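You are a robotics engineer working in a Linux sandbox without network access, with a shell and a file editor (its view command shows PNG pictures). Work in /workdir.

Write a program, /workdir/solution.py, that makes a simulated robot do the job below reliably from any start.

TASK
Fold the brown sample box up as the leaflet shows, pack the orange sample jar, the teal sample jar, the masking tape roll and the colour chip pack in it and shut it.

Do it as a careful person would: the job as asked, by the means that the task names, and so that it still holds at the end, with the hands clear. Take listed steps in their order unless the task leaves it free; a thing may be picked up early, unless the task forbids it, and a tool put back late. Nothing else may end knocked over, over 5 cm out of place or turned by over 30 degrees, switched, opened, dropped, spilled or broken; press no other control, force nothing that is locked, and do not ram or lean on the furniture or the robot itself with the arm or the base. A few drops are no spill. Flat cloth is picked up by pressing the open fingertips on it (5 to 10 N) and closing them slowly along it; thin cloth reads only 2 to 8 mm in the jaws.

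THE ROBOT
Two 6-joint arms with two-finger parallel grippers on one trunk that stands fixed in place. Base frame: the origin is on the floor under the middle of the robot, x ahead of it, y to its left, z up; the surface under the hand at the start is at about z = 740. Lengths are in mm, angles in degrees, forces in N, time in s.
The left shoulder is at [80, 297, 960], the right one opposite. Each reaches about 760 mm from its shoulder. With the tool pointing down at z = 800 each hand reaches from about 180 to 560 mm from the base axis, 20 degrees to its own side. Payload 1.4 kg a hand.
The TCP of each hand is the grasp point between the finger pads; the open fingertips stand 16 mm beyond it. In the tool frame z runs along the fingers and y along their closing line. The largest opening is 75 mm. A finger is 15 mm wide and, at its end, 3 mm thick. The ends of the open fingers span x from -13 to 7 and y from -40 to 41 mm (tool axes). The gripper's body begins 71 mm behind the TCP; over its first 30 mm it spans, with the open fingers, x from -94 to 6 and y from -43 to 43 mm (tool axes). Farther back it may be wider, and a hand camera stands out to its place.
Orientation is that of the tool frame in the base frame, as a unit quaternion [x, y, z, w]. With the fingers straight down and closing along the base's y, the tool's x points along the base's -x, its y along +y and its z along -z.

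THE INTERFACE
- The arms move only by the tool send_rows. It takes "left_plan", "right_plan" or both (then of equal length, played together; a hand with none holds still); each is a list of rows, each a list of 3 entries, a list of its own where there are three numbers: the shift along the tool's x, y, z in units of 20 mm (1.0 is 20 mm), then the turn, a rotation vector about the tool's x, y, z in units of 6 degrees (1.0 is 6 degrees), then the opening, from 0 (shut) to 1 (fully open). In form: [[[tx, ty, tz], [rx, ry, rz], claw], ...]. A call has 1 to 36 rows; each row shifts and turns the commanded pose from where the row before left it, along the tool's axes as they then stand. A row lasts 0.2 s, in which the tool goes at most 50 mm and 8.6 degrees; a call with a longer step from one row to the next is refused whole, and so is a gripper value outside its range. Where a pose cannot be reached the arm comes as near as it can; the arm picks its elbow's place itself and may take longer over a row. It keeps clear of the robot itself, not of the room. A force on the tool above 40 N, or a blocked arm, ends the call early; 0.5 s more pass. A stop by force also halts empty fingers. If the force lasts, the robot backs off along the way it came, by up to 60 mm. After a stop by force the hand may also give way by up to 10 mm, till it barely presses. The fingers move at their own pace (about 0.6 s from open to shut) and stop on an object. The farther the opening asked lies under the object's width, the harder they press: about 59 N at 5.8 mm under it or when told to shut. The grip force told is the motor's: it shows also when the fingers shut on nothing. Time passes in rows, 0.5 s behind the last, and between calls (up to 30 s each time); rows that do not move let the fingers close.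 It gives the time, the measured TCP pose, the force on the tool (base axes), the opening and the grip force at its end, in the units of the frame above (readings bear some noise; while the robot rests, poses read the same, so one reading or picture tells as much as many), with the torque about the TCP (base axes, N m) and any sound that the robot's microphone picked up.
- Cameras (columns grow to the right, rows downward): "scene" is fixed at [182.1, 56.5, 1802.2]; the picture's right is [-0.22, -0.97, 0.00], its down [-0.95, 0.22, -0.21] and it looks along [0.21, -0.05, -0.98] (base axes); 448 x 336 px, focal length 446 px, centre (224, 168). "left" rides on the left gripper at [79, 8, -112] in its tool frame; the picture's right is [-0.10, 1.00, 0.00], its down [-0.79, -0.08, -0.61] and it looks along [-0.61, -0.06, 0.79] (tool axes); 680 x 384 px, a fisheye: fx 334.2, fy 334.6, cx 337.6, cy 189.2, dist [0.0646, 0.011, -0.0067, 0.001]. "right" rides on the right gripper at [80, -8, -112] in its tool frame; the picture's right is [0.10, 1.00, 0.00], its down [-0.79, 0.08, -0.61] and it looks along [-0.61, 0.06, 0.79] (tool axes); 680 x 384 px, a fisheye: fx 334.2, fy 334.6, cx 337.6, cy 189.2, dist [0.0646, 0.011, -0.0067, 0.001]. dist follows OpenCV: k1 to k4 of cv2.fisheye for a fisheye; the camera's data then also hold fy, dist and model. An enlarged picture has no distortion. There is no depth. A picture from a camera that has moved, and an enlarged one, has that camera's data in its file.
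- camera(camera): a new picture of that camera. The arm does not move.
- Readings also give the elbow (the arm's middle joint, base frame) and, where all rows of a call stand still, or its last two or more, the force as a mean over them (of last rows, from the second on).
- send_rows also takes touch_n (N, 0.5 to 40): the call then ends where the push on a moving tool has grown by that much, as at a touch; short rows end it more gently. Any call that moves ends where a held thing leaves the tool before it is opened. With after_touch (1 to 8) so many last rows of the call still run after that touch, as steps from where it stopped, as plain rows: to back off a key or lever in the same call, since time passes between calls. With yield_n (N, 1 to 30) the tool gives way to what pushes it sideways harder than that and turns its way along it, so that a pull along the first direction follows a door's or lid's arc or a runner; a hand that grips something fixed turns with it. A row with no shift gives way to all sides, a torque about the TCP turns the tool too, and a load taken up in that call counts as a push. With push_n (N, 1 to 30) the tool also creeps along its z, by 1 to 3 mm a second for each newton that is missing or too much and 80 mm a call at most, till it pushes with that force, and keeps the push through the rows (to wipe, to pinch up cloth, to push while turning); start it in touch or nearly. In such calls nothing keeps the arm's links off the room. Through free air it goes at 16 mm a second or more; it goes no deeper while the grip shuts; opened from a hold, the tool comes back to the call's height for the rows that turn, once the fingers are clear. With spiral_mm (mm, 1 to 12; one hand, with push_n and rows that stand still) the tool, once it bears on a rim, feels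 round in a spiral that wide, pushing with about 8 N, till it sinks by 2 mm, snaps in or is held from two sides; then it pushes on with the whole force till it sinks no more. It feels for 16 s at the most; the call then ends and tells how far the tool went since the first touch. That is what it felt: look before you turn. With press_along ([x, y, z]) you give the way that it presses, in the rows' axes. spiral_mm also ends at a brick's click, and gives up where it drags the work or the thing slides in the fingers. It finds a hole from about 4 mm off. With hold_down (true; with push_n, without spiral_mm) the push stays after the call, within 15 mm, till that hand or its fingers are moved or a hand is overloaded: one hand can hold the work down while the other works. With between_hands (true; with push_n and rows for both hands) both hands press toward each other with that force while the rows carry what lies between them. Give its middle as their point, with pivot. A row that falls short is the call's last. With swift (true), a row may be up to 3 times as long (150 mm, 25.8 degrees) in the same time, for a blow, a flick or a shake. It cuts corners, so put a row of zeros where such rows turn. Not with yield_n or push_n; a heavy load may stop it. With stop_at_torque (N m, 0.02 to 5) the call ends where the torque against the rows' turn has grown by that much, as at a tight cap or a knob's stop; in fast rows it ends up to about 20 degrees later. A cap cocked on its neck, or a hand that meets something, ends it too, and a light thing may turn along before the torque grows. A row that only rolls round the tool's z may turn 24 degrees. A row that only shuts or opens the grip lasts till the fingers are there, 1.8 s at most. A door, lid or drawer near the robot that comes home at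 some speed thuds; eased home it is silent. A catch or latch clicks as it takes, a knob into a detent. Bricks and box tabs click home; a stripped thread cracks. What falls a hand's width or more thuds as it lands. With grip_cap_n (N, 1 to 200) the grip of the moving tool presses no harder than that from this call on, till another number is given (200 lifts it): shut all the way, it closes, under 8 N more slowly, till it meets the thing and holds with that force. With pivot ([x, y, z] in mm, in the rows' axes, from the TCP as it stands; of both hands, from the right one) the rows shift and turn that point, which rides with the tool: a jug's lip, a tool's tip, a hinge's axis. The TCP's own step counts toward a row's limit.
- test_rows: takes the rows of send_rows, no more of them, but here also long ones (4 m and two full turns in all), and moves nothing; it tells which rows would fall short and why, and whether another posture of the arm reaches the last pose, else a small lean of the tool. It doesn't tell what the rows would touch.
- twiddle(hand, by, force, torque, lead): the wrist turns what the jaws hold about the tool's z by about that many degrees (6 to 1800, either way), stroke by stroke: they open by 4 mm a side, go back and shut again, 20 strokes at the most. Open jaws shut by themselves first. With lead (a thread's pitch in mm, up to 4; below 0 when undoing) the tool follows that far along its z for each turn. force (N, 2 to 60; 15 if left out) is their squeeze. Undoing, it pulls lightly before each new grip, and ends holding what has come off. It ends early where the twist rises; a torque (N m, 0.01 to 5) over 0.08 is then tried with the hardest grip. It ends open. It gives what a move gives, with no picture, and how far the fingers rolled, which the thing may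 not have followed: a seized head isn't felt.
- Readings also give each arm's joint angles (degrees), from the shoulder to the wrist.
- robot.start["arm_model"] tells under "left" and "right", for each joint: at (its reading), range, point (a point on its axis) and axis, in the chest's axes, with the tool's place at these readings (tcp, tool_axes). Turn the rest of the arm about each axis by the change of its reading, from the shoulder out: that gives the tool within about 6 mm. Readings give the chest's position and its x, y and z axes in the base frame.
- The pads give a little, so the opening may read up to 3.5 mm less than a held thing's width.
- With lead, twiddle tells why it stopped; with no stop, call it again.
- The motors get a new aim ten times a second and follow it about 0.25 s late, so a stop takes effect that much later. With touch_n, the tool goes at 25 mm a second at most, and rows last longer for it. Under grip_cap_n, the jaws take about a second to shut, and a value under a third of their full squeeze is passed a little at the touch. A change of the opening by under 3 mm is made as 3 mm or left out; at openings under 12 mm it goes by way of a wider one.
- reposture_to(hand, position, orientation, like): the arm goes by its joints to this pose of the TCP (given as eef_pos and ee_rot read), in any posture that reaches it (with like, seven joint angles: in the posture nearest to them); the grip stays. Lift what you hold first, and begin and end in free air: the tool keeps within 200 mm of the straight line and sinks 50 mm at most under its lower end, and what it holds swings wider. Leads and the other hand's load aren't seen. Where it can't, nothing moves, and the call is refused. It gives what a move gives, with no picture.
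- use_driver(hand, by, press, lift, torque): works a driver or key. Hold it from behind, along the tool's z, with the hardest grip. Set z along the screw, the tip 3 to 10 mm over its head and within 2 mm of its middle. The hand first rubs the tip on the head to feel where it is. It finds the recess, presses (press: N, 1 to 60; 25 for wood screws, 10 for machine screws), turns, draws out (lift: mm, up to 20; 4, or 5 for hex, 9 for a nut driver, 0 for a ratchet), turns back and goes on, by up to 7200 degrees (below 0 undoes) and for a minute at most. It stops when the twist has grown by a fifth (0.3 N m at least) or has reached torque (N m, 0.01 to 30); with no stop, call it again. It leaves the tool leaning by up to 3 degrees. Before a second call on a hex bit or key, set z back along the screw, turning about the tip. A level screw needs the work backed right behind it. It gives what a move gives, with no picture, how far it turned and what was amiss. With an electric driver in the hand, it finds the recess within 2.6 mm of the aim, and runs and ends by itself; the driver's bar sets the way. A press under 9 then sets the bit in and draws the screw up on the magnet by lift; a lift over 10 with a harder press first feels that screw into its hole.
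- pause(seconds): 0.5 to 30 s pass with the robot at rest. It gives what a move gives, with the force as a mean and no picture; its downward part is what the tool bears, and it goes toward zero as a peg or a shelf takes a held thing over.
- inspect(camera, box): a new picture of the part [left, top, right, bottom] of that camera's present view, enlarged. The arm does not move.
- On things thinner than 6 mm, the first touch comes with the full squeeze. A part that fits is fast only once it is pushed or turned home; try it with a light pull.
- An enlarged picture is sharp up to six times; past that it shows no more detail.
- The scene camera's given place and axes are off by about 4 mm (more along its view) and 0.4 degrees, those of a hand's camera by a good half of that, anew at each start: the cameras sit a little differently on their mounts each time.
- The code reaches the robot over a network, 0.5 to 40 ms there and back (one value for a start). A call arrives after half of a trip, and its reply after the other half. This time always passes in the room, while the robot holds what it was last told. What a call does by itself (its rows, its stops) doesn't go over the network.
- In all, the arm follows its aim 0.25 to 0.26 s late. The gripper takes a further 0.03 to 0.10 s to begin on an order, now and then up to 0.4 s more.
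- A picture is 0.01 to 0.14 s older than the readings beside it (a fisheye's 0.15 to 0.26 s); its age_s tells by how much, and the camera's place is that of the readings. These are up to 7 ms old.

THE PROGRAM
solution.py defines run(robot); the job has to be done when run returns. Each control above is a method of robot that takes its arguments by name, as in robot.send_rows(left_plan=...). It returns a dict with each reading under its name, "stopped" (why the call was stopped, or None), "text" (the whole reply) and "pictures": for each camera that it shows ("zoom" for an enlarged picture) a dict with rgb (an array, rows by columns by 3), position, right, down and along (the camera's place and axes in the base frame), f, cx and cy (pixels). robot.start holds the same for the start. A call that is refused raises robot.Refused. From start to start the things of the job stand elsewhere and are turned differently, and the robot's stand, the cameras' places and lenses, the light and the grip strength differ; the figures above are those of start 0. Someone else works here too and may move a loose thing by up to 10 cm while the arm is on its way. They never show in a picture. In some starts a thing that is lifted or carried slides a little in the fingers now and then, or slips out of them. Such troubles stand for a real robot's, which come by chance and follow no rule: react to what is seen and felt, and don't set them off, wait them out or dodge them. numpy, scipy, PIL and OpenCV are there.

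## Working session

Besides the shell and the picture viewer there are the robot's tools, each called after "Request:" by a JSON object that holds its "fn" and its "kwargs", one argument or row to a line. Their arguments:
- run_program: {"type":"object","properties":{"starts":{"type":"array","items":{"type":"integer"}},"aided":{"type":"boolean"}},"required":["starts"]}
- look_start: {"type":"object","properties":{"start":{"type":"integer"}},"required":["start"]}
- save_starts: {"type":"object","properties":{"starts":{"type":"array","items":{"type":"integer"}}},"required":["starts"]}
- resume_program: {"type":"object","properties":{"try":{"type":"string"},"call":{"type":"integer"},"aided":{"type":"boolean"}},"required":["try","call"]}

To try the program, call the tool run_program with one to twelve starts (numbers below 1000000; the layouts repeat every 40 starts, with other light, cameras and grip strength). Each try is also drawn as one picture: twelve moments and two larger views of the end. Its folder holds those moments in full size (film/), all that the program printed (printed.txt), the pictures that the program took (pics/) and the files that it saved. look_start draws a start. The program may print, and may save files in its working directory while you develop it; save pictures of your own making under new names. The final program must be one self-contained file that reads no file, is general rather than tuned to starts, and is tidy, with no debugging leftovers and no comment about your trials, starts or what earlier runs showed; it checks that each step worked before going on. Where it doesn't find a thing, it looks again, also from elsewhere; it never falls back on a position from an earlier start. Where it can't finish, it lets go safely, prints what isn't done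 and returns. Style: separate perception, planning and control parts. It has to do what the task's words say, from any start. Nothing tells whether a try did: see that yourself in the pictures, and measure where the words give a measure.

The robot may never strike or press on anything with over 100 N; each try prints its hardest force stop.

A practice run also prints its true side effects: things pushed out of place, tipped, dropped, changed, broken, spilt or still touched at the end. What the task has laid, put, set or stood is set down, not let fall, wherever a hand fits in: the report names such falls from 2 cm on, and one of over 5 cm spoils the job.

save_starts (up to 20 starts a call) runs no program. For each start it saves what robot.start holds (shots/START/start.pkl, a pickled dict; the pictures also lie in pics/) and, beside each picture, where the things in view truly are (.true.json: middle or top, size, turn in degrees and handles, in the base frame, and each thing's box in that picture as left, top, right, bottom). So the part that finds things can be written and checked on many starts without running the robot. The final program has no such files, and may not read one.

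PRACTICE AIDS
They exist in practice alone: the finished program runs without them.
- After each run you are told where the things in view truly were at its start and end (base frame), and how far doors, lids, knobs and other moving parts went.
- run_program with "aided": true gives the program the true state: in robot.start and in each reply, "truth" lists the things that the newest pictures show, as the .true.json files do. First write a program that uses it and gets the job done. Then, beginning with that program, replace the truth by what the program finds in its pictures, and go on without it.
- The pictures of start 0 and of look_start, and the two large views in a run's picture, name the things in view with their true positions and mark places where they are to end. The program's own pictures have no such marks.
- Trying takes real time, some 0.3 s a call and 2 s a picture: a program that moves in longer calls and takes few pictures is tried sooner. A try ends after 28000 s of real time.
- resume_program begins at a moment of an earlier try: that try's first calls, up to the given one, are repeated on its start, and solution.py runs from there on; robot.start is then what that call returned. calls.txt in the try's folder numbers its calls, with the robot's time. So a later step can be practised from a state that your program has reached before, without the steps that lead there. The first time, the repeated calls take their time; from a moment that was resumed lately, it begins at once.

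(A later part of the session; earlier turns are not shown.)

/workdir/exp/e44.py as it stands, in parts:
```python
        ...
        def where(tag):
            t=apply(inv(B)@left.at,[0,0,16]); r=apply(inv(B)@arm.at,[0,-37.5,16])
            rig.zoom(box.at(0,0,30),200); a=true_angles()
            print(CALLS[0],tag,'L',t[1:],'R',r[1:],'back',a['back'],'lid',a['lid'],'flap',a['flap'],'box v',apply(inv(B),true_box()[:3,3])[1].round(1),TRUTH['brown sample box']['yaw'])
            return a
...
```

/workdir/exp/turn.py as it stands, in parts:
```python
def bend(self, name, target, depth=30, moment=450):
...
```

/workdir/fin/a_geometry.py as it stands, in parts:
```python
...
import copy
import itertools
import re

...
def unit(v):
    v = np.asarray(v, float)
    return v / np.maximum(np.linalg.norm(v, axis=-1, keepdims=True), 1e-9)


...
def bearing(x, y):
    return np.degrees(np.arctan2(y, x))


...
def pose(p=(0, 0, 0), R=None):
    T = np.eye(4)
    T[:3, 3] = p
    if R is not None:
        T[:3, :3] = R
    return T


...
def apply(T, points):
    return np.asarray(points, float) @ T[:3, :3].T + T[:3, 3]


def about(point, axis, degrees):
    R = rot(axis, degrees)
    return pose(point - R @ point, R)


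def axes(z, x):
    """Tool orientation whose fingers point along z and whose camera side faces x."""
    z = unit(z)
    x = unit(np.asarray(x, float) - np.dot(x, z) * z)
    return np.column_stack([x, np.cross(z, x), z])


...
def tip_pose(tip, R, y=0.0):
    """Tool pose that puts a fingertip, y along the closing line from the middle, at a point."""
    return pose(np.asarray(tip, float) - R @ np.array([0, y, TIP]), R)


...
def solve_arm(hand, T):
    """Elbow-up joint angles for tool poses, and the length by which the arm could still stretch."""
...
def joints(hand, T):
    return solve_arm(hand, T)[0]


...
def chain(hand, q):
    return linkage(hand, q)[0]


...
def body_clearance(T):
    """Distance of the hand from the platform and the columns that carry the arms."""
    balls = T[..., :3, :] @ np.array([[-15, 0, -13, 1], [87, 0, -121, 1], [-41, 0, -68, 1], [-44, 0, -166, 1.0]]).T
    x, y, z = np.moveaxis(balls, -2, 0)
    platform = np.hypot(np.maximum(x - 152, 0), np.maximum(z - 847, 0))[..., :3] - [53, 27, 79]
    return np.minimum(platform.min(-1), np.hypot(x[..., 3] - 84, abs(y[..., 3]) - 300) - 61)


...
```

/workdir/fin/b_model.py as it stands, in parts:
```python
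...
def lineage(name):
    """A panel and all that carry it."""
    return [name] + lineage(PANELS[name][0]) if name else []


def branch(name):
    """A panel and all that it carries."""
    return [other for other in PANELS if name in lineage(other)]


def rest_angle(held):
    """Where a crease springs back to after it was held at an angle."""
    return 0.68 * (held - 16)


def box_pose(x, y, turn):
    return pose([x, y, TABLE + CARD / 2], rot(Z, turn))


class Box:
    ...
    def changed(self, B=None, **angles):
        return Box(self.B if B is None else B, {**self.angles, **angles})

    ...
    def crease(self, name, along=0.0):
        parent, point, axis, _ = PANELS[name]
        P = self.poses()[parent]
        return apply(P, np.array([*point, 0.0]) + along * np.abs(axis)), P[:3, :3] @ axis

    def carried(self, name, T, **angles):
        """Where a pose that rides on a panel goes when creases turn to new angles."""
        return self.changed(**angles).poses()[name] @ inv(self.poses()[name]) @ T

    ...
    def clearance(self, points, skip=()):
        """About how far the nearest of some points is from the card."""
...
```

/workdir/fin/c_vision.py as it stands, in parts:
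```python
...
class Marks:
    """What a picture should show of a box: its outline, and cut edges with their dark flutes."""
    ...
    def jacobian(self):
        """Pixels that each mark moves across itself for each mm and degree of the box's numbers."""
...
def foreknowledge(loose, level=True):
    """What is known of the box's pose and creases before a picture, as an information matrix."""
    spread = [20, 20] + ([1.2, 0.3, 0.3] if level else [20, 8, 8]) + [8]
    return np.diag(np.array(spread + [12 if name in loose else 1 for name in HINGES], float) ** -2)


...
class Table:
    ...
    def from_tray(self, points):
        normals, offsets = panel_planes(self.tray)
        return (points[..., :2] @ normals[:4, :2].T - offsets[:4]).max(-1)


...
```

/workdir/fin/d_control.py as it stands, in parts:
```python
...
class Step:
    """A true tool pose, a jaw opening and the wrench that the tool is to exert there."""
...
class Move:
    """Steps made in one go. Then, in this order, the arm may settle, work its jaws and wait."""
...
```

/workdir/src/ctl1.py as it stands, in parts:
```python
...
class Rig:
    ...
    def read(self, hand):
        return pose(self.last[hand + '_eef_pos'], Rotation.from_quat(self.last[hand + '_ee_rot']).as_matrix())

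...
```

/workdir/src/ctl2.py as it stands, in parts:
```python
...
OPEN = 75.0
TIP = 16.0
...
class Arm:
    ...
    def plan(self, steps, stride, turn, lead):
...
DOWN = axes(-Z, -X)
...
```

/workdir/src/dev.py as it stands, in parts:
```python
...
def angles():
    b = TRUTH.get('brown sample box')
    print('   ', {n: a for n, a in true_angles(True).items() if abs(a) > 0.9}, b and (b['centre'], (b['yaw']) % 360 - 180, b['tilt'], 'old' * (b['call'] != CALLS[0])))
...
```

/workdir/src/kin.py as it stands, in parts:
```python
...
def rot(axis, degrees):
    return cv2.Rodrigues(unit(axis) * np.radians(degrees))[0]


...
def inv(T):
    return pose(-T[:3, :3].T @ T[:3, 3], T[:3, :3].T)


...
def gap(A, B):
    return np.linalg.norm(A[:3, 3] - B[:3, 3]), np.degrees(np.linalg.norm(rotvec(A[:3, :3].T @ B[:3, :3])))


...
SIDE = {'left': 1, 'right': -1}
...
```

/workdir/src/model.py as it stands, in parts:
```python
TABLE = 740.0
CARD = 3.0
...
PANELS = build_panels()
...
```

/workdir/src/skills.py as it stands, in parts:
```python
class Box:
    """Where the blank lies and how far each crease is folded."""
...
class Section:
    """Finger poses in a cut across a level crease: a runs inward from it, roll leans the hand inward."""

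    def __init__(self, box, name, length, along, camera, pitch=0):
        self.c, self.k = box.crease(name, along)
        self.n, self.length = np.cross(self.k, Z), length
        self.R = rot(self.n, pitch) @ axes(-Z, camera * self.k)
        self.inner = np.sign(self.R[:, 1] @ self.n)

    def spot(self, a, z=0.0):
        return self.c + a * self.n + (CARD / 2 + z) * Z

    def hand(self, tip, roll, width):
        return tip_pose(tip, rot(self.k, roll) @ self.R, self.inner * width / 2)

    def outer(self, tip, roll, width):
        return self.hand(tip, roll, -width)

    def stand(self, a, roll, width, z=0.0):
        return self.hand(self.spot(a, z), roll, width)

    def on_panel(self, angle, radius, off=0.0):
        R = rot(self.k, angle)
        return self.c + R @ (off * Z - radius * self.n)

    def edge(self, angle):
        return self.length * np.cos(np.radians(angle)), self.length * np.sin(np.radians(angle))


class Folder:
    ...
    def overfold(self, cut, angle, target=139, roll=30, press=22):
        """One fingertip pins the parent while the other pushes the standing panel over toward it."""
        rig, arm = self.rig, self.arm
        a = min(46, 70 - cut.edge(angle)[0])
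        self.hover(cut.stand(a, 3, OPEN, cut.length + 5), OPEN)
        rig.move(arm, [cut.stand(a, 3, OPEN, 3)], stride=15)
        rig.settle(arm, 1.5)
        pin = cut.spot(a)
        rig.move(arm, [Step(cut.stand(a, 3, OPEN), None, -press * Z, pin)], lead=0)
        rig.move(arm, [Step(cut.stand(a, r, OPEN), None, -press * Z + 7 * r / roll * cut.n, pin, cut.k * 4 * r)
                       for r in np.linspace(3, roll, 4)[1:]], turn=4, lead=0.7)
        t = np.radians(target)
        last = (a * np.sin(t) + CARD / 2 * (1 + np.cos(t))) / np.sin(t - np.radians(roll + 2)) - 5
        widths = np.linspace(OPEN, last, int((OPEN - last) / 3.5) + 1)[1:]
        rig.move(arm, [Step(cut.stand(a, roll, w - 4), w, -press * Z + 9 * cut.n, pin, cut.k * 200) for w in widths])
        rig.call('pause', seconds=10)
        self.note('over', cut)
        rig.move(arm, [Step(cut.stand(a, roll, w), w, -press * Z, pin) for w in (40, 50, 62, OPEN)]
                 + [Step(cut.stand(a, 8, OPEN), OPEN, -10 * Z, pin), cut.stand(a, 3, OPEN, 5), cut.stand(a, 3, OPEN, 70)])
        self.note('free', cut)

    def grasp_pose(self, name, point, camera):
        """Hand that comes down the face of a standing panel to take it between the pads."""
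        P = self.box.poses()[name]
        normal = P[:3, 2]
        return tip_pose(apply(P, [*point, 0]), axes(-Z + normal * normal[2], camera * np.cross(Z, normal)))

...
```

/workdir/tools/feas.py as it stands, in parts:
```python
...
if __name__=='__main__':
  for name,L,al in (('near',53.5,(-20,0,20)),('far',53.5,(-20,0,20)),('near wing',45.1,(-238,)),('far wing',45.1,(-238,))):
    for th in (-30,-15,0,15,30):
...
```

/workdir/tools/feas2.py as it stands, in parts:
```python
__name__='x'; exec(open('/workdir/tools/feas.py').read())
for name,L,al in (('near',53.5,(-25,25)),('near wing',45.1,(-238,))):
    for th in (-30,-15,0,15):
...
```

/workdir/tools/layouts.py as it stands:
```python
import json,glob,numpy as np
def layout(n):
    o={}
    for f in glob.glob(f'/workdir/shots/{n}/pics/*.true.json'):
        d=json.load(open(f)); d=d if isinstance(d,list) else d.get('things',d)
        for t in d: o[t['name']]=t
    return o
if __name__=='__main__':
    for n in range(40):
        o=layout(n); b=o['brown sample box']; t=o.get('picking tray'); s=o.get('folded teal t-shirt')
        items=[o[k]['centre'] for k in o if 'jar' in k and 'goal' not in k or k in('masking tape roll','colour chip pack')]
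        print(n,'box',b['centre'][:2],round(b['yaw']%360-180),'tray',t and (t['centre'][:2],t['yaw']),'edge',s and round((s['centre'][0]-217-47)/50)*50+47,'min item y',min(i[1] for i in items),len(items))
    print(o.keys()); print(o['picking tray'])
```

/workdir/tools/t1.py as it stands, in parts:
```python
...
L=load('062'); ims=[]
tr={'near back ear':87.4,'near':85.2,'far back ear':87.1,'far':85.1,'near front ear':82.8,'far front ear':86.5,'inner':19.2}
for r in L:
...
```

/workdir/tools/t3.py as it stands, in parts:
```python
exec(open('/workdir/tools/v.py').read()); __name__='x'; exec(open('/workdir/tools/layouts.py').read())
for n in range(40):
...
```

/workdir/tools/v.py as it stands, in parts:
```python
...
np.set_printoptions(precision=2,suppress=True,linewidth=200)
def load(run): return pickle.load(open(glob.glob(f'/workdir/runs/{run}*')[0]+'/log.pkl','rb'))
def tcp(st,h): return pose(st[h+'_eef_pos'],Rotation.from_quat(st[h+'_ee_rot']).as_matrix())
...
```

```bash
cd /workdir && cat > fin/e_planning.py <<'E'


# ---------------------------------------------------------------- planning: the hand's way through the room

PARK = {'left': pose([250, 450, 1020], DOWN), 'right': pose([250, -520, 1020], DOWN)}


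def hand_shape():
    """Points on one finger, with y from its pad, and on the hand's body and camera."""
    finger = [(x, y, TIP - s) for s in range(8, 81, 8) for y in (0, min(3 + 0.3 * s, 24))
              for x in np.linspace(np.interp(s, (0, 20, 40, 54, 64, 70), (-6, -23, -40, -58, -78, -98)), 7, 3 + s // 10)]
    block = lambda *spans: list(itertools.product(*(np.linspace(a, b, int((b - a) / 18) + 2) for a, b in spans)))
    body = block((-96, 6), (-43, 43), (-88, -66)) + block((-73, -15), (-29, 29), (-200, -100))
    return np.array(finger), np.array(body + block((72, 100), (-20, 20), (-138, -107)))


FINGER, BODY = hand_shape()


def hand_points(T, width):
    finger = FINGER + [0, width / 2, 0]
    return apply(T, np.r_[finger, finger * [1, -1, 1], BODY])


def outward(hand, point):
    """Level direction from an arm's shoulder to a point."""
    return unit([point[0] - 60, point[1] - 300 * SIDE[hand], 0])


def leant(hand, T, lean):
    """The pose with its fingers pointing farther away from the shoulder, their tips kept."""
    tip = apply(T, [0, 0, TIP])
    return about(tip, np.cross(outward(hand, tip), Z), lean) @ T


def eased(hand, T):
    """The pose, leant as far as reaching it takes."""
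    return next((leant(hand, T, lean) for lean in range(0, 50, 2) if solve_arm(hand, leant(hand, T, lean))[1] > 2), T)


def route(arm, box, T, jaws):
    """A move through free air to a pose, high enough to pass the box."""
    hand, A = arm.hand, arm.goal.T
    for clear in (90, 140, 190, 240, 290):
        up, over = (eased(hand, pose([*P[:2, 3], max(P[2, 3], TABLE + TIP + clear)], P[:3, :3])) for P in (A, T))
        first, last = joints(hand, up), joints(hand, over)
        across = []
        for s in np.linspace(0, 1, int(abs(last - first).max() / 8) + 3)[1:]:
            across.append(chain(hand, (1 - s) * first + s * last))
            across[-1][2, 3] = max(across[-1][2, 3], (1 - s) * up[2, 3] + s * over[2, 3])
        if box.clearance(np.array([hand_points(P, OPEN) for P in across])) > 12:
            break
    steps = [Step(up, dwell=int(up[2, 3] > A[2, 3] + 5))] + [Step(P, jaws) for P in across]
    steps[-1].dwell = 1
    return Move(*steps, eased(hand, T), stride=35, turn=8)


class Plan:
    """Moves of one hand that begin in free air; `touches` are the panels that it is meant to meet."""

    def __init__(self, hand, box, moves, touches=(), cost=0.0):
        self.hand, self.moves, self.cost = hand, moves, cost
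        self.steps = [step for move in moves for step in move.steps]
        self.poses = np.array([step.T for step in self.steps])
        self.box, self.touches = box, touches

    def shortfall(self):
        """How much nearer than is safe the hand comes to other panels."""
        points, width = [], OPEN
        for move in self.moves:
            for step in move.steps:
                width = width if step.jaws is None else step.jaws
                points.append(hand_points(step.T, width))
            width = width if move.jaws is None else move.jaws
        return max(0, 3 - self.box.clearance(np.array(points), self.touches))

    def room(self, offset, shifts=np.eye(4)):
        """Room that the arm has along the plan, also if the box stood shifted."""
        poses = shifts[..., None, :, :] @ self.poses
        aims = poses + np.array([pose(2.5 * step.wrench[:3]) - np.eye(4) for step in self.steps])
        return np.minimum(room(self.hand, poses, offset), (body_clearance(aims) - 8) / 2).min(-1)

    def rating(self, offset, shifts=np.eye(4)):
        free = self.room(offset, shifts)
        return np.where(free > 0, np.minimum(free, 12), 3 * free - 20) - self.cost - 2 * self.shortfall()


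def plan_looks(arm, box, loose=(), turns=None, level=True, other=None):
    """Poses from which a hand's camera measures the box well, best first."""
    hand, view, prior = arm.hand, copy.copy(arm.view), foreknowledge(loose, level)
    poses = box.poses()
    middle = lambda name: apply(poses[name], [*np.mean(PANELS[name][3], 0), 0])
    targets = [middle('base'), middle('back')] + [middle(name) for name in loose[:1]] + [middle('front')]
    weights = np.array([1, 1, 1, 3, 3, 3] + [0.5 * (name in loose) for name in HINGES])
    found = []
    for target, height, (yaw, pitch, roll) in itertools.product(
            targets, (95, 160), turns or itertools.product((-90, -45, 0, 45, 90), (-20, 0, 22), (0,))):
        R = rot(Z, bearing(*outward(hand, target)[:2]) + yaw) @ DOWN @ rot(X, roll) @ rot(Y, pitch)
        ray, eye = R @ [-sin(27), 0, cos(27)], R @ (arm.calibration.mount[:3, 3] - TIP * Z)
        T = tip_pose(target - eye + ray * (TABLE + height + eye[2] - target[2]) / ray[2], R)
        if arm.room(T) < 8 or box.clearance(hand_points(T, OPEN)) < 25 or (other is not None and gap(T, other)[0] < 260):
            continue
        view.T = T @ arm.calibration.mount
        J = Marks(view, box, every=2).jacobian()
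        doubt = np.sqrt(weights @ np.diag(np.linalg.inv(1.4 * J.T @ J + prior)))
        found.append((doubt + 0.001 * abs(joints(hand, T) - joints(hand, arm.goal.T)).max(), T))
    return [T for _, T in sorted(found, key=lambda entry: entry[0])]


def choose_place(box, table, tasks, arms):
    """Where on the table the box should lie so that each task has a plan within reach, and how well that goes."""
    places = [box.place] + list(itertools.product(np.arange(300, 500, 10), np.arange(-340, -40, 10), np.arange(-30, 31, 5)))
    shifts = np.array([box_pose(*place) for place in places]) @ inv(box.B)
    moved = lambda points: points @ shifts[:, :3, :3].swapaxes(1, 2) + shifts[:, None, :3, 3]
    corners, base = box.corners(), moved(box.corners()[:4])
    low = corners[corners[:, 2] < TABLE + 45]
    rim = moved(np.r_[low, (low + np.roll(low, 1, 0)) / 2, box.at(0, 140)[None]])
    trespass = np.max([table.edge + 3 - base[..., 0].min(1), rim[..., 0].max(1) - table.edge - 380,
                       table.right + 10 - moved(corners)[..., 1].min(1), 28 - table.from_tray(rim).min(1)], 0)
    keep = np.r_[0, np.flatnonzero(trespass <= max(0, trespass[1:].min()))]
    rating = np.min([np.max([plan.rating(arms[plan.hand].calibration.offset, shifts[keep]) for plan in plans], 0)
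                     for plans in tasks], 0) - 0.5 * np.maximum(trespass[keep], 0)
    away = abs(np.array(places)[keep] - box.place) @ [0.01, 0.01, 0.03]
    best = np.argmax(rating - away)
    return box_pose(*places[keep[best]]), rating[best] - rating[0], rating[best]


def plan_drag(box, B):
    """Both fingertips press on the base and slide the box over the table."""
    shift, press = B @ inv(box.B), 14
    for spot, yaw, lean in itertools.product(((0, 0), (-25, -25), (-25, 25)), (0, 90, 180, -90), (0, 20)):
        point = box.at(*spot, CARD / 2)
        R = box.B[:3, :3] @ rot(Z, yaw) @ DOWN
        R = max((R @ rot(Y, way * lean) for way in (1, -1)), key=lambda R: R[:, 2] @ outward('right', point))
        first = tip_pose(point, R)
        last, end = shift @ first, apply(shift, point)
        pull = 0.5 * press * (end - point) / (np.linalg.norm(end - point) + 5)
        yield Plan('right', box, [
            Move(Step(pose(65 * Z) @ first, 60)),
            Move(pose(4 * Z) @ first, settle=2),
            Move(Step(first, None, -press * Z, point), lead=0),
            Move(Step(first, None, pull - press * Z, point), Step(last, None, pull - press * Z, end, dwell=2), stride=12, turn=3),
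            Move(Step(last, None, -press * Z, end), last, pose(65 * Z) @ last)], ['base'], cost=lean / 5)


# ---------------------------------------------------------------- planning: folds

class Section:
    """Finger poses in a cut across a level crease: a runs inward from it, roll leans the hand inward."""

    def __init__(self, box, name, along, camera, pitch=0):
        self.c, self.k = box.crease(name, along)
        self.n = np.cross(self.k, Z)
        _, point, axis, outline = PANELS[name]
        self.length = ((np.array(outline) - point) @ np.cross(Z, axis)[:2]).max()
        self.R = rot(self.n, pitch) @ axes(-Z, camera * self.k)
        self.inner = np.sign(self.R[:, 1] @ self.n)

    def spot(self, a, z=0.0):
        return self.c + a * self.n + (CARD / 2 + z) * Z

    def hand(self, tip, roll, width):
        """The pose with the inner fingertip at a point; for the outer one, give a negative width."""
        return tip_pose(tip, rot(self.k, roll) @ self.R, self.inner * width / 2)

    def stand(self, a, roll, width, z=0.0):
        return self.hand(self.spot(a, z), roll, width)

    def on_panel(self, angle, radius, off=0.0):
        return self.c + rot(self.k, angle) @ (off * Z - radius * self.n)

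    def edge(self, angle):
        return self.length * cos(angle), self.length * sin(angle)


def sections(box, name):
    """The cuts at which the right hand may take a panel, each with its cost."""
    along = -238 if 'wing' in name else 0 if name in ('near', 'far') else -15
    for camera, pitch in itertools.product((1, -1), (0, 10, -10)):
        yield Section(box, name, along, camera, pitch), abs(pitch) / 2


def pinch(cut, angle, roll, press, moment):
    """One fingertip sits in the crease, the other takes the panel's edge, and the hand rolls inward."""
    lean = -2.5
    reach, height = cut.edge(angle)
    wide, width = min(OPEN, reach + 15), cut.edge(angle - lean)[0] - 4.5
    at = cut.spot(-8 if angle < 4 else 3)
    return width, [
        Move(Step(cut.stand(7, lean, wide, height + 12), wide)),
        Move(cut.stand(7, lean, wide, 3), stride=12, settle=1.2),
        Move(Step(cut.stand(7, lean, wide), None, -20 * Z, at, dwell=1), lead=0),
        Move(Step(cut.stand(-2.5, lean, width + 2), None, -20 * Z + 2 * cut.n, at), lead=0, jaws=width),
        Move(*(Step(cut.stand(-2.5, r, width + 2), width - 3.2 * (angle < 8 and r > 12), -press * Z + 3 * cut.n,
                    cut.spot(-2.5), cut.k * moment * min(1, r / 23)) for r in np.linspace(0, roll, 7)[1:]), turn=4, lead=0.7)]


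def plan_crease(box, name):
    """Gives a flat panel its first bend."""
    for (cut, cost), roll in itertools.product(sections(box, name), (41, 35)):
        width, moves = pinch(cut, box.angles[name], roll, 20, 350)
        moves[-1].wait = 4
        moves.append(Move(Step(cut.stand(-2.5, 0.7 * roll, width + 16), width + 16, -5 * Z, cut.spot(-2.5), dwell=2),
                          cut.stand(5.5, 0.5 * roll, width + 24, 12), Step(cut.stand(7, 0, OPEN, 50), OPEN), turn=4))
        yield Plan('right', box, moves, branch(name) + lineage(name)[1:2], cost + (41 - roll))


def plan_stand(box, name, held):
    """Closes a pinch on a bent panel into a clamp, and holds it over toward an angle."""
    angle, moment = box.angles[name], 300
    for (cut, cost), last in itertools.product(sections(box, name), {held - 90, min(held - 90, 42), min(held - 90, 28)}):
        roll = min(25, last)
        width, moves = pinch(cut, angle, roll, 16, moment)
        depth = cut.edge(angle + 2.5)[1]
        steps = [Step(cut.stand(-2.5, roll, width + 2), width, -4 * Z, cut.spot(-2.5), cut.k * moment)]
        for w in (35, 22, 12, 3):
            turned = roll + bearing(w, depth) + np.degrees(np.arcsin(CARD / np.hypot(w, depth)))
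            radius = cut.length - np.sqrt(w * w + depth * depth - CARD ** 2)
            steps.append(Step(cut.hand(cut.on_panel(turned, radius, CARD / 2), roll, w), 0, -3 * Z, cut.c, cut.k * moment))
        steps[-1].dwell = 3
        clamp = lambda r, out=0: cut.hand(cut.on_panel(90 + r, radius + out), r, 0)
        rest = rest_angle(90 + last) - 90
        moves += [Move(*steps, stride=30),
                  Move(*(Step(clamp(r), 0, -4 * Z, cut.c, cut.k * moment) for r in np.linspace(roll, last, 4)[1:]), wait=10),
                  Move(*(Step(clamp(r), 0, -2 * Z, cut.c) for r in np.linspace(last, rest, 5)[1:]), jaws=45),
                  Move(clamp(rest, 45))]
        yield Plan('right', box, moves, branch(name) + lineage(name)[1:2], cost + 4 * (last < held - 90) + (held - 90 - last) / 10)


def plan_overfold(box, name, held):
    """One fingertip pins the parent while the other pushes the standing panel over toward it."""
    roll, press = 30, 24
    for cut, cost in sections(box, name):
        a = min(56, cut.length + 8, 70 - cut.edge(box.angles[name])[0])
        pin, radius = cut.spot(a), a * sin(roll) / sin(135 - roll)

        def touch(angle):
            d = cut.on_panel(angle, radius, -CARD / 2) - pin
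            return bearing(-d @ cut.n, d[2]), np.linalg.norm(d)

        last = touch(135)[1] - 3
        moves = [
            Move(Step(cut.stand(a, 3, OPEN, cut.length + 8), OPEN)),
            Move(cut.stand(a, 3, OPEN, 3), stride=15, settle=1.5),
            Move(Step(cut.stand(a, 3, OPEN), None, -press * Z, pin), lead=0),
            Move(*(Step(cut.stand(a, r, OPEN), None, -press * Z + 7 * r / roll * cut.n, pin, cut.k * 4 * r)
                   for r in np.linspace(3, roll, 4)[1:]), turn=4, lead=0.7),
            Move(*(Step(cut.stand(a, roll, w - 2), w, -press * Z + 9 * cut.n, pin, cut.k * 150)
                   for w in np.linspace(OPEN, last, int((OPEN - last) / 3.5) + 1)[1:]))]
        for r, w in (touch(angle) for angle in np.linspace(135, held, 3)[1:]):
            moves.append(Move(Step(cut.stand(a, r, w), w - 3, -(press + 4) * Z + 9 * cut.n, cut.spot(radius + 5), dwell=2), turn=2))
        moves[-1].wait = 10
        moves.append(Move(*(Step(cut.stand(a, r, w), w, -press * Z, pin) for r, w in ((30, 40), (30, 50), (25, 62), (20, OPEN))),
                          Step(cut.stand(a, 5, OPEN), OPEN, -10 * Z, pin), cut.stand(a, 3, OPEN, 5), cut.stand(a, 3, OPEN, 70)))
        yield Plan('right', box, moves, branch(name) + lineage(name)[1:2], cost)


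def grasp_pose(box, name, point, camera, lean=0):
    """Hand that comes down the face of a standing panel to take it between the pads."""
    P = box.poses()[name]
    normal = P[:3, 2]
    return tip_pose(apply(P, [*point, 0]), axes(-Z + normal * normal[2], camera * np.cross(Z, normal)) @ rot(Y, lean))


def plan_ear(box, name, held):
    """Clamps an ear from above and twists it round its crease, then sets its side upright again."""
    side, start, press = PANELS[name][0], box.angles[name], 7
    su, sv = np.sign(np.mean(PANELS[name][3], 0))
    c, k = box.crease(name)
    middle = box.at(su * 85, sv * 30)
    for camera, lean, last in itertools.product((1, -1), (0, 12, -12), (held, held - 8)):
        T = grasp_pose(box, name, (su * 124, sv * 120), camera, lean)
        if T[:3, 0] @ (T[:3, 3] - c) > 0:
            T = grasp_pose(box, name, (su * 124, sv * 130), camera, lean)
        turned = lambda angle, tilt=min(box.angles[side], 87): box.carried(name, T, **{name: angle, side: tilt})
        rest = rest_angle(last)
        yield Plan('right', box, [
            Move(Step(T @ pose([0, 0, -40]), 36)),
            Move(T, settle=1, jaws=0),
            Move(*(Step(turned(a), 0, -press * Z, middle, k * 90 * (a > start)) for a in np.linspace(start, last, 18)), turn=8, wait=10),
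            Move(*(Step(turned(a), 0, -press * Z * (a > rest + 5), middle) for a in np.linspace(last, rest, 6)[1:]), turn=8),
            Move(Step(turned(rest, 95), 0, -5 * Z, dwell=2), jaws=36),
            Move(turned(rest, 92) @ pose([0, 0, -45]))], [name, side], abs(lean) / 4 + (held - last))


def plan_pin(box):
    """The shut right hand presses the base to the table."""
    spot = box.at(-20, -58, CARD / 2)
    for lean in (0, 12):
        R = box.B[:3, :3] @ rot(X, 10) @ rot(Y, -lean) @ DOWN
        yield Plan('right', box, [
            Move(Step(tip_pose(spot + 65 * Z, R), 0)),
            Move(tip_pose(spot + 3 * Z, R), settle=1.5),
            Move(Step(tip_pose(spot, R), 0, -25 * Z, spot), lead=0)], ['base'], lean / 4)


def plan_raise_front(box):
    """The left hand's lower finger slips under the tongue and swings it up about the front crease."""
    for pitch in (10, 0, 20):
        cut = Section(box, 'front', 0, -1, pitch)

        def under(a, z, inward=0, up=0):
            return Step(cut.hand(cut.spot(a, z), -45, -45), 45, inward * cut.n + up * Z, cut.spot(a, z))

        def arc(angle, force=4.5):
            radius = np.interp(angle, (5, 40), (96, 88))
            return under(-radius * cos(angle), radius * sin(angle), force * sin(angle) + cos(angle), force * cos(angle))

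        yield Plan('left', box, [
            Move(under(-122, 40)),
            Move(under(-122, 3), settle=1.5),
            Move(under(-97, 3, 1), stride=10),
            Move(*map(arc, (8, 16, 25, 35, 45, 55, 65, 75, 85, 95, 103)), stride=12, wait=8),
            Move(arc(85, 0), arc(70, 0), arc(55, 0), under(-95, 85), under(-115, 95), stride=15)],
            branch('front'), abs(pitch - 10) / 5)


def front_cuts(box):
    for along, pitch in ((0, 25), (0, 20), (-15, 30), (-25, 35)):
        yield Section(box, 'front', along, -1, pitch), abs(pitch - 25) / 3


def astride(cut, a, z, roll, width, inward=0, up=0, thick=0):
    """A step of the left hand over the front wall, given by its inner fingertip."""
    return Step(cut.hand(cut.spot(a, z), roll, max(width, thick)), width, inward * cut.n + up * Z, cut.spot(a, z))


def plan_roll_over(box):
    """The outer finger stands the front wall up while the inner one rolls the top and the inner wall over the ears."""
    path = [(14, 64, -36, 34, 9, -12), (19, 56, -20, 27, 5, -18), (24, 48, -8, 27, 2, -17), (26, 40, -3, 27, 2, -15),
            (25, 30, 0, 27, 0, -12), (18, 22, 0, 20, 0, -8), (10, 20, 0, 12, 0, -6)]
    for cut, cost in front_cuts(box):
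        moves = [Move(astride(cut, -85, 120, -45, 40)), Move(astride(cut, -70, 55, -45, 40), settle=1.5),
                 Move(astride(cut, -43, 55, -45, 40, 1), astride(cut, -8, 64, -45, 40, 4), astride(cut, 4, 68, -45, 40, 9, -5),
                      stride=8, turn=4)]
        moves += [Move(astride(cut, *point), stride=8, turn=4) for point in path]
        moves += [Move(astride(cut, 9, 20, 0, 12), jaws=26), Move(astride(cut, 17, 26, 0, 26), astride(cut, 17, 75, 0, 26))]
        yield Plan('left', box, moves, branch('front') + ['base', 'near front ear', 'far front ear'], cost)


def plan_lock(box):
    """Squeezes the doubled wall and pushes it down until its tabs click into the base."""
    for cut, cost in front_cuts(box):
        moves = [Move(astride(cut, 24, 75, 0, 40)), Move(astride(cut, 24, 26, 0, 40), settle=1),
                 Move(astride(cut, 17, 26, 0, 26), jaws=0, grip=16)]
        moves += [Move(astride(cut, 8.5, 22, 0, 0, 0, -force, 9), lead=0) for force in (10, 20, 30)]
        moves += [Move(astride(cut, 8.5, 18, 0, 0, thick=9), lead=0, jaws=26), Move(astride(cut, 17, 26, 0, 26), astride(cut, 17, 75, 0, 26))]
        yield Plan('left', box, moves, branch('front') + ['base', 'near front ear', 'far front ear'], cost)
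E
cat > tools/f.py <<'E'
import pickle,sys,glob,json,time
for _f in sorted(glob.glob('/workdir/fin/*.py')): exec(open(_f).read())
np.set_printoptions(precision=1,suppress=True,linewidth=200)
_s=open('/workdir/tools/v.py').read(); exec(_s[_s.index('def load'):])
_s=open('/workdir/tools/layouts.py').read(); exec(_s[:_s.index('if __name__')])
E
cat > tools/t4.py <<'E'
exec(open('/workdir/tools/f.py').read())
B=box_pose(390,-173,-5); z=np.zeros(6)
flat=Box(B); up=flat.changed(near=89,far=89); ears=up.changed(inner=20,**{n:86 for n in HINGES if n.endswith(' ear')})
done=ears.changed(front=90,top=80,inner=100)
T={'cr near':plan_crease(flat,'near'),'cr far':plan_crease(flat,'far'),'st near':plan_stand(flat.changed(near=18,far=89),'near',148),'st far':plan_stand(flat.changed(far=18,near=89),'far',148),
'ov near':plan_overfold(up.changed(near=78),'near',148),'ov far':plan_overfold(up.changed(far=78),'far',148),'inner':plan_crease(up,'inner'),
**{n:plan_ear(up,n,146) for n in HINGES if n.endswith(' ear')},'pin':plan_pin(ears),'raise':plan_raise_front(ears),'roll':plan_roll_over(ears.changed(front=50)),'lock':plan_lock(done),
'cr fw':plan_crease(done,'far wing'),'st fw':plan_stand(done.changed(**{'far wing':18}),'far wing',148),'cr nw':plan_crease(done,'near wing'),'st nw':plan_stand(done.changed(**{'near wing':18,'far wing':88}),'near wing',148),
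'ov nw':plan_overfold(done.changed(**{'near wing':78,'far wing':88}),'near wing',150),'cr flap':plan_crease(done.changed(**{'near wing':88,'far wing':88}),'flap'),'st flap':plan_stand(done.changed(**{'near wing':88,'far wing':88,'flap':18}),'flap',100),'drag':plan_drag(done,box_pose(380,-120,0))}
for k,ps in T.items():
    t=time.time(); ps=list(ps); r=[(round(float(p.rating(z)),1),i,round(float(p.room(z))),round(p.shortfall(),1),round(p.cost,1)) for i,p in enumerate(ps)]
    print(k,len(ps),sorted(r,reverse=True)[:4],round(time.time()-t,2))
for h in SIDE: print(room(h,PARK[h]))
E
python3 tools/t4.py
```

```text
cr near 12 [(12.0, 6, 15, 0, 0.0), (7.0, 8, 15, 0, 5.0), (6.0, 7, 16, 0, 6.0), (5.1, 10, 10, 0, 5.0)] 0.22
cr far 12 [(12.0, 6, 12, 0, 0.0), (12.0, 0, 26, 0, 0.0), (7.0, 10, 17, 0, 5.0), (7.0, 4, 32, 0, 5.0)] 0.22
st near 18 [(1.7, 11, 9, 0, 7.0), (-1.7, 10, 4, 0, 5.6), (-1.9, 13, 9, 0, 10.6), (-3.0, 17, 9, 0, 12.0)] 0.56
st far 18 [(12.0, 0, 26, 0, 0.0), (10.2, 9, 10, 0, 0.0), (7.0, 6, 22, 0, 5.0), (7.0, 3, 17, 0, 5.0)] 0.59
ov near 6 [(12.0, 3, 19, 0, 0.0), (7.0, 5, 13, 0, 5.0), (7.0, 4, 24, 0, 5.0), (5.2, 1, 10, 0, 5.0)] 0.2
ov far 6 [(12.0, 0, 35, 0, 0.0), (8.9, 3, 9, 0, 0.0), (7.0, 5, 14, 0, 5.0), (7.0, 2, 42, 0, 5.0)] 0.22
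inner 12 [(12.0, 6, 26, 0, 0.0), (7.0, 8, 39, 0, 5.0), (6.0, 7, 26, 0, 6.0), (1.0, 9, 39, 0, 11.0)] 0.22
far front ear 12 [(-26.9, 6, -2, 0, 0.0), (-34.9, 7, -2, 0, 8.0), (-45.2, 10, -7, 0, 3.0), (-49.1, 8, -9, 0, 3.0)] 0.62
far back ear 12 [(12.0, 0, 33, 0, 0.0), (9.0, 4, 31, 0, 3.0), (9.0, 2, 17, 0, 3.0), (4.0, 1, 33, 0, 8.0)] 0.65
near front ear 12 [(12.0, 6, 29, 0, 0.0), (9.0, 10, 19, 0, 3.0), (9.0, 8, 20, 0, 3.0), (4.0, 7, 34, 0, 8.0)] 0.67
near back ear 12 [(12.0, 0, 20, 0, 0.0), (9.0, 4, 12, 0, 3.0), (9.0, 2, 19, 0, 3.0), (4.0, 1, 20, 0, 8.0)] 0.65
pin 2 [(12.0, 0, 45, 0, 0.0), (8.3, 1, 32, np.float64(0.4), 3.0)] 0.01
raise 3 [(12.0, 0, 50, 0, 0.0), (10.0, 2, 48, 0, 2.0), (10.0, 1, 45, 0, 2.0)] 0.08
roll 4 [(12.0, 0, 37, 0, 0.0), (10.3, 2, 26, 0, 1.7), (10.3, 1, 35, 0, 1.7), (8.7, 3, 18, 0, 3.3)] 0.06
lock 4 [(12.0, 0, 37, 0, 0.0), (10.3, 2, 26, 0, 1.7), (10.3, 1, 35, 0, 1.7), (8.7, 3, 18, 0, 3.3)] 0.03
cr fw 12 [(12.0, 6, 32, 0, 0.0), (12.0, 0, 22, 0, 0.0), (7.0, 10, 27, 0, 5.0), (7.0, 8, 35, 0, 5.0)] 0.2
st fw 18 [(12.0, 9, 19, 0, 0.0), (7.0, 15, 28, 0, 5.0), (6.9, 6, 12, 0, 5.0), (6.4, 1, 14, 0, 5.6)] 0.61
cr nw 12 [(9.9, 6, 10, 0, 0.0), (6.3, 0, 6, 0, 0.0), (5.0, 10, 10, 0, 5.0), (3.9, 7, 10, 0, 6.0)] 0.2
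st nw 18 [(4.8, 10, 10, 0, 5.6), (1.4, 1, 7, 0, 5.6), (0.8, 16, 11, 0, 10.6), (-3.1, 7, 8, 0, 10.6)] 0.62
ov nw 6 [(12.0, 3, 19, 0, 0.0), (12.0, 0, 22, 0, 0.0), (7.0, 5, 26, 0, 5.0), (7.0, 4, 12, 0, 5.0)] 0.21
cr flap 12 [(12.0, 0, 36, 0, 0.0), (7.0, 4, 25, 0, 5.0), (6.0, 1, 36, 0, 6.0), (4.5, 2, 29, np.float64(1.2), 5.0)] 0.2
st flap 6 [(8.2, 0, 8, 0, 0.0), (7.0, 2, 20, 0, 5.0), (-38.7, 1, -5, 0, 5.0), (-131.5, 5, -34, np.float64(1.7), 5.0)] 0.21
drag 24 [(12.0, 16, 38, 0, 0.0), (9.2, 8, 39, np.float64(1.4), 0.0), (8.0, 17, 18, 0, 4.0), (8.0, 11, 49, 0, 4.0)] 0.29
3.4562342019405463
2.2797030732214125
```

```bash
cd /workdir && cat > tools/t5.py <<'E'
_s=open('/workdir/tools/t4.py').read(); exec(_s[:_s.index('for k,ps')])
T={k:list(v) for k,v in T.items()}
p=T['far front ear'][6]; q,s=solve_arm('right',p.poses); print(q[[0,1,2,10,19]],s[[0,1,2,10,19]],body_clearance(p.poses).min())
xs=np.arange(330,471,20); ys=(-100,-150,-200,-250,-300); ths=(-30,-20,-10,0,10,20)
sh=np.array([[[box_pose(x,y,t) for x in xs] for y in ys] for t in ths])@inv(B)
R={k:np.max([p.rating(z,sh) for p in v],0) for k,v in T.items()}
R['st near']+=5; R['st nw']+=5
def show(keys):
    print(keys); A=np.array([R[k] for k in keys])
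    for j,y in enumerate(ys):
        print('%5d'%y,' | '.join(' '.join('%2d'%A[:,i,j,k].min() if A[:,i,j,k].min()>-5 else ' '+'abcdefghijklm'[A[:,i,j,k].argmin()] for k in range(len(xs))) for i in range(len(ths))))
print('th',ths,'x',xs)
show(['cr near','cr far','st near','st far','ov near','inner'])
show([n for n in HINGES if n.endswith(' ear')])
show(['pin','raise']); show(['pin','roll','lock'])
show(['cr fw','st fw','cr nw','st nw','ov nw','cr flap','st flap'])
for h in SIDE: print(solve_arm(h,PARK[h]))
E
python3 tools/t5.py
```

```text
[[ 25.3  53.5  61.   66.4  89.5 120.3]
 [ 25.3  56.1  65.4  59.3  89.5 120.3]
 [ 24.9  58.5  60.8  63.2  88.5 119.8]
 [ 24.8  57.7  62.5  62.5  88.5  51.1]
 [ 24.4  57.5  62.9  62.3  88.5 -26.6]] [43.2 51.5 43.  45.9 46.6] 169.31956782964872
th (-30, -20, -10, 0, 10, 20) x [330 350 370 390 410 430 450 470]
['cr near', 'cr far', 'st near', 'st far', 'ov near', 'inner']
 -100 -3  6  1  f  f  f  f  f |  a  4  7 -3  f  f  f  f |  a  a  4  7 -2  f  f  f |  a  a  1  4  7  3  f  f |  a  a  3  2  7  0  d  d |  a  2  6  9  5  d  d  d
 -150 -3  6 11  7 -1 -4  f  f |  a  4 11  9  7 -2  f  f |  a  a  7  9  9  7  2  f |  a  a  3  4  9  6  5  d |  a  a  6  9 10  6  d  d |  a  2  6 10  9  3  d  d
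 -200 -3  6 11 11  7  6  f  f |  a  4 11 10 10  7  7  f |  a  a  8  9 10  9  6  2 |  a  a  3  6 10 10  6  d |  a  a  8  9 10  8  1  d |  a  2  7 10 10  8  2  d
 -250 -3  6 11 10 10  9  7  f |  a  4 11 10 10 10  7  5 |  a  a  8  9 10 10  9  4 |  a  a  3  7 10 10  7  d |  a  a  7  9 10 10  6  d |  a  2  9 10 10 10  8 -2
 -300 -3  6 11 10 10 10  7  5 |  a  4 11 10 10 10  7  6 |  a  a  8  9 10 10  8 -3 |  a  a  3  6 10 10  6  d |  a  a  8  9 10 10  8 -3 |  a  2 11 10 10 10  7  6
['far front ear', 'far back ear', 'near front ear', 'near back ear']
 -100  a  d  d  d  d  a  a  a |  d  a  a  a  a  a  a  a |  d  a  a  a  a  a  a  a |  a  a  a  a  a  a  a  a |  c  c  0  1  a  a  a  a |  c  c  c  2  4  a  a  a
 -150  d  d  a  a  a  a  a  a |  d  d  a  a  a  a  a  a |  d  a  a  a  a  a  a  a |  d -2 -2  a  0  a  a  a |  c  c  3  6  7  6  a  a |  c  c  c  2 12 12  a  a
 -200  d  d  d  a  a  a  a  a |  d  d  a  a  a  a  a  a |  d  d  a -2  a  a  a  a |  d  3  4  4  5  6  1  a |  c  c  3 11 12 12 10  a |  c  c  c  2 12 12  8  b
 -250  d  d  d  a  a  a  a  a |  d  d  d  a  a  a  a  a |  d  d  3  3  3  4  4  a |  d  6  9 10 11 11 12  a |  c  c  3 12 12 12 12  1 |  c  c  c  2  8  8  8  b
 -300  d  d  d  d  a  a  a  a |  d  d  d  2  2  2  2  a |  d  d  3  9  9  9 10  a |  d  6 12 12 12 12 12  7 |  c  c  3  9  9  9 10  b |  c  c  c  2  2  2  2  b
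['pin', 'raise']
 -100  4 12 12 10 10 10  b  b |  7 12 12 12 12 12 12 10 | 11 12 12 12 12 12 12 12 | 12 12 12 12 12 12 12 12 |  2 10 12 12 12 12 12 12 |  b  b  0  9 12 12 12 12
 -150  4 12 12 10 10  9  b  b |  7 12 12 12 12 12 10 10 | 11 12 12 12 12 12 12 12 | 12 12 12 12 12 12 12 12 |  2 10 12 12 12 12 12 12 |  b  b  0  9 12 12 12 12
 -200  4 12 10 10 10 -1  b  b |  7 12 12 12 12 10 10 10 | 11 12 12 12 12 12 12 12 | 12 12 12 12 12 12 12 12 |  2 10 12 12 12 12 12 12 |  b  b  0  9 12 12 12 12
 -250  4 10 10 10  0  b  b  b |  7 12 12 12 10 10  6  b | 11 12 12 12 12 12 10 10 | 12 12 12 12 12 12 12 12 |  2 10 12 12 12 12 12 12 |  b  b  0  9 12 12 12 12
 -300  4 10 -1  b  b  b  b  b |  7 10 10 10  3  b  b  b | 11 12 12 12 10 10  3  b | 12 12 12 12 12 12 10 10 |  2 10 12 12 12 12 12 11 |  b  b  0  9 12 12 12 12
['pin', 'roll', 'lock']
 -100  4 12 12 12 12 12 12 10 |  7 12 12 12 12 12 12 12 | 10 12 12 12 12 12 12 12 |  4 12 12 12 12 12 12 12 |  b  b  5 12 12 12 12 12 |  b  b  b -1  8 12 12 12
 -150  4 12 12 12 12 12 12 10 |  7 12 12 12 12 12 12 12 | 10 12 12 12 12 12 12 12 |  4 12 12 12 12 12 12 12 |  b  b  5 12 12 12 12 12 |  b  b  b -1  8 12 12 12
 -200  4 12 12 12 10 10 10  8 |  7 12 12 12 12 10 10 10 | 10 12 12 12 12 10 10 10 |  4 12 12 12 12 10 10  8 |  b  b  5 12 12 10 10  8 |  b  b  b -1  7  5  1  b
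 -250  4 10 10 10  8  8  8  b |  7 10 10 10  8  8  8  0 | 10 10 10 10  8  8  6  b |  3  7  9  8  8  4  b  b |  b  b  b  b  b  b  b  b |  b  b  b  b  b  b  b  b
 -300  4  8  8  0  b  b  b  b |  0  8  6 -1  b  b  b  b |  b -1 -3  b  b  b  b  b |  b  b  b  b  b  b  b  b |  b  b  b  b  b  b  b  b |  c  b  b  b  b  b  b  b
['cr fw', 'st fw', 'cr nw', 'st nw', 'ov nw', 'cr flap', 'st flap']
 -100  c  c  c  c  c  c  1  7 |  c  c  c  c -4  8 11 10 |  c  c  c  2  7 10 10 10 |  c  c  8  7 10  8  6  0 |  9  7  7  7  3 -3  g  a |  1 -4  g  g  g  g  g  a
 -150  c  c  c  c  c  c  0  7 |  c  c  c  c -4  7  9 10 |  c  c  c  2  9 10 10  8 |  c  c  8  7  7  7  4 -2 |  5  3  0  g  g  g  g  g |  g  g  g  g  g  g  g  g
 -200  c  c  c  c  c  c  0  7 |  c  c  c  c -4  7  7 10 |  c  c  c  2  7  7  7  6 |  c  c  3  1 -2  g  g  g |  g  g  g  g  g  g  g  g |  g  g  g  g  g  g  g  g
 -250  c  c  c  c  c  c  0  5 |  c  c  c  c -4  7  7  7 |  c  c  c  1  3  1 -2  g |  c  g  g  g  g  g  g  g |  g  g  g  g  g  g  g  g |  g  g  g  g  g  g  g  g
 -300  c  c  c  c  c  c  g  4 |  c  c  c  c  g  g  3  3 |  c  c  c  g  g  g  g  g |  c  g  g  g  g  g  g  g |  g  g  g  g  g  g  g  g |  g  g  g  g  g  g  g  g
(array([-32.7,   1.8,  93.6,  84.5,  90. , -32.7]), np.float64(120.36358974904743))
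(array([-43.2,  11.4,  82.8,  85.7,  90. , -43.2]), np.float64(90.92957623286156))
```

```bash
cd /workdir && python3 - <<'E'
s=open('fin/e_planning.py').read()
s=s.replace("PARK = {'left': pose([250, 450, 1020], DOWN), 'right': pose([250, -520, 1020], DOWN)}",
"PARK = {'left': pose([270, 450, 1000], rot(Y, -15) @ DOWN), 'right': pose([250, -520, 1020], rot(Y, -15) @ DOWN)}")
s=s.replace('''        rest = rest_angle(90 + last) - 90
''','''        rest = max(rest_angle(90 + last) - 90, -8)
''').replace('''np.linspace(last, rest, 5)[1:]), jaws=45),
                  Move(clamp(rest, 45))]''','''np.linspace(last, rest, 5)[1:]), jaws=50),
                  Move(clamp(rest, 45))]''')
s=s.replace('''    for camera, lean, last in itertools.product((1, -1), (0, 12, -12), (held, held - 8)):
''','''    for camera, lean, ahead in itertools.product((1, -1), (0, 12, -12), (0, 10, 20)):
''').replace('''        rest = rest_angle(last)
        yield Plan('right', box, [
            Move(Step(T @ pose([0, 0, -40]), 36)),
            Move(T, settle=1, jaws=0),
            Move(*(Step(turned(a), 0, -press * Z, middle, k * 90 * (a > start)) for a in np.linspace(start, last, 18)), turn=8, wait=10),
            Move(*(Step(turned(a), 0, -press * Z * (a > rest + 5), middle) for a in np.linspace(last, rest, 6)[1:]), turn=8),
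''','''        first, rest = start + ahead, rest_angle(held)
        yield Plan('right', box, [
            Move(Step(turned(first, box.angles[side]) @ pose([0, 0, -40]), 36 + ahead)),
            Move(turned(first, box.angles[side]), settle=1, jaws=0),
            Move(*(Step(turned(a), 0, -press * Z, middle, k * 90 * (a > first)) for a in np.linspace(first, held, 18)),
                 turn=8, wait=10),
            Move(*(Step(turned(a), 0, -press * Z * (a > rest + 5), middle) for a in np.linspace(held, rest, 6)[1:]), turn=8),
''').replace("abs(lean) / 4 + (held - last))","abs(lean) / 4 + ahead / 8)")
s=s.replace('''        self.box, self.touches = box, touches

    def shortfall(self):''','''        self.box, self.touches = box, touches

    @functools.cached_property
    def shortfall(self):''').replace("2 * self.shortfall()","2 * self.shortfall")
open('fin/e_planning.py','w').write(s)
s=open('fin/a_geometry.py').read()
s=s.replace("import itertools\n","import functools\nimport itertools\n")
open('fin/a_geometry.py','w').write(s)
E
sed -i 's/p.shortfall()/p.shortfall/' tools/t4.py; sed -i "s/^p=T\['far front ear'\].*//; s/^show(\['cr near.*//; s/^show(\['pin.*//" tools/t5.py; python3 tools/t5.py
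```

```text
th (-30, -20, -10, 0, 10, 20) x [330 350 370 390 410 430 450 470]
['far front ear', 'far back ear', 'near front ear', 'near back ear']
 -100  d  d  a  a  a  a  a  a |  d  d  a  a  a  a  a  a |  d  1  2  4  a  a  a  a |  6  8  9  7  a  a  a  a |  c  4  9 10  a  a  a  a |  c  c  2  9  4  a  a  a
 -150  d  d  d  a  a  a  a  a |  d  d  0  1  2  a  a  a |  d  4  7  9  9  a  a  a |  6  9  9  9  9 -1  a  a |  c  4  9 10 10  6  a  a |  c  c  2  9 12 12  0  a
 -200  d  d  d  0  0  1  a  a |  d  d  2  7  7  8  a  a |  d  4  9  9  9  9  a  a |  6 10 10 10 10 10  1  a |  c  4  9 11 12 12 10  a |  c  c  2  9 12 12  8  b
 -250  d  d  d  3  6  6  0  a |  d  d  2  9  9  9  2  a |  d  4  9 10 10 10  7  a |  6 10 10 10 11 11 12  a |  c  4  9 12 12 12 12  1 |  c  c  2  9 10 10 10  b
 -300  d  d  d  3  9  9  4  a |  d  d  2  9 10 10  9  a |  d  4  9 10 10 10 10  a |  6 10 12 12 12 12 12  7 |  c  4  9 10 10 10 10  b |  c  c  2  9 10 10  9  b
['cr fw', 'st fw', 'cr nw', 'st nw', 'ov nw', 'cr flap', 'st flap']
 -100  c  c  c  c  c  c  1  9 |  c  c  c  c -4  8 11 10 |  c  c  c  2  7 10 10 10 |  c  c  8 10 10 10  6  0 | 10 10 10 10  7  6  a  a | 10  9  6  4  2  a  a  a
 -150  c  c  c  c  c  c  0  9 |  c  c  c  c -4  7 10 10 |  c  c  c  2 10 10 10  8 |  c  c  8 10 10  9  6 -2 | 10 10 10  7  6  3  a  a | 10 10  7  3  0  a  a  a
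 -200  c  c  c  c  c  c  0  9 |  c  c  c  c -4  7 10 10 |  c  c  c  2 10 10 10  6 |  c  c  6 10  8  7  4 -4 | 10 10 10  7  4  1  a  a | 10  9  7 -1 -1  g  a  a
 -250  c  c  c  c  c  c  0  8 |  c  c  c  c -4  7 10 10 |  c  c  c  2  5  9  8  6 |  c  c  6  9  6  3  0  a | 10 10  7  6  0 -2  a  a | 10  7  4  b  g  e  a  a
 -300  c  c  c  c  c  c  0  8 |  c  c  c  c -4  6 10  6 |  c  c  c -4  3  5  3 -1 |  c  c  6  7  1  1 -3  a | 10  7  7  b  g  g  a  a |  7  1  a  b  e  e  a  a
(array([-35.6,  -6.4, 105.2,  68.9,  81.3, -34.7]), np.float64(155.58621270364046))
(array([-49.3,   1.9,  92.5,  75.7,  78.7, -48.3]), np.float64(117.08318245983497))
```

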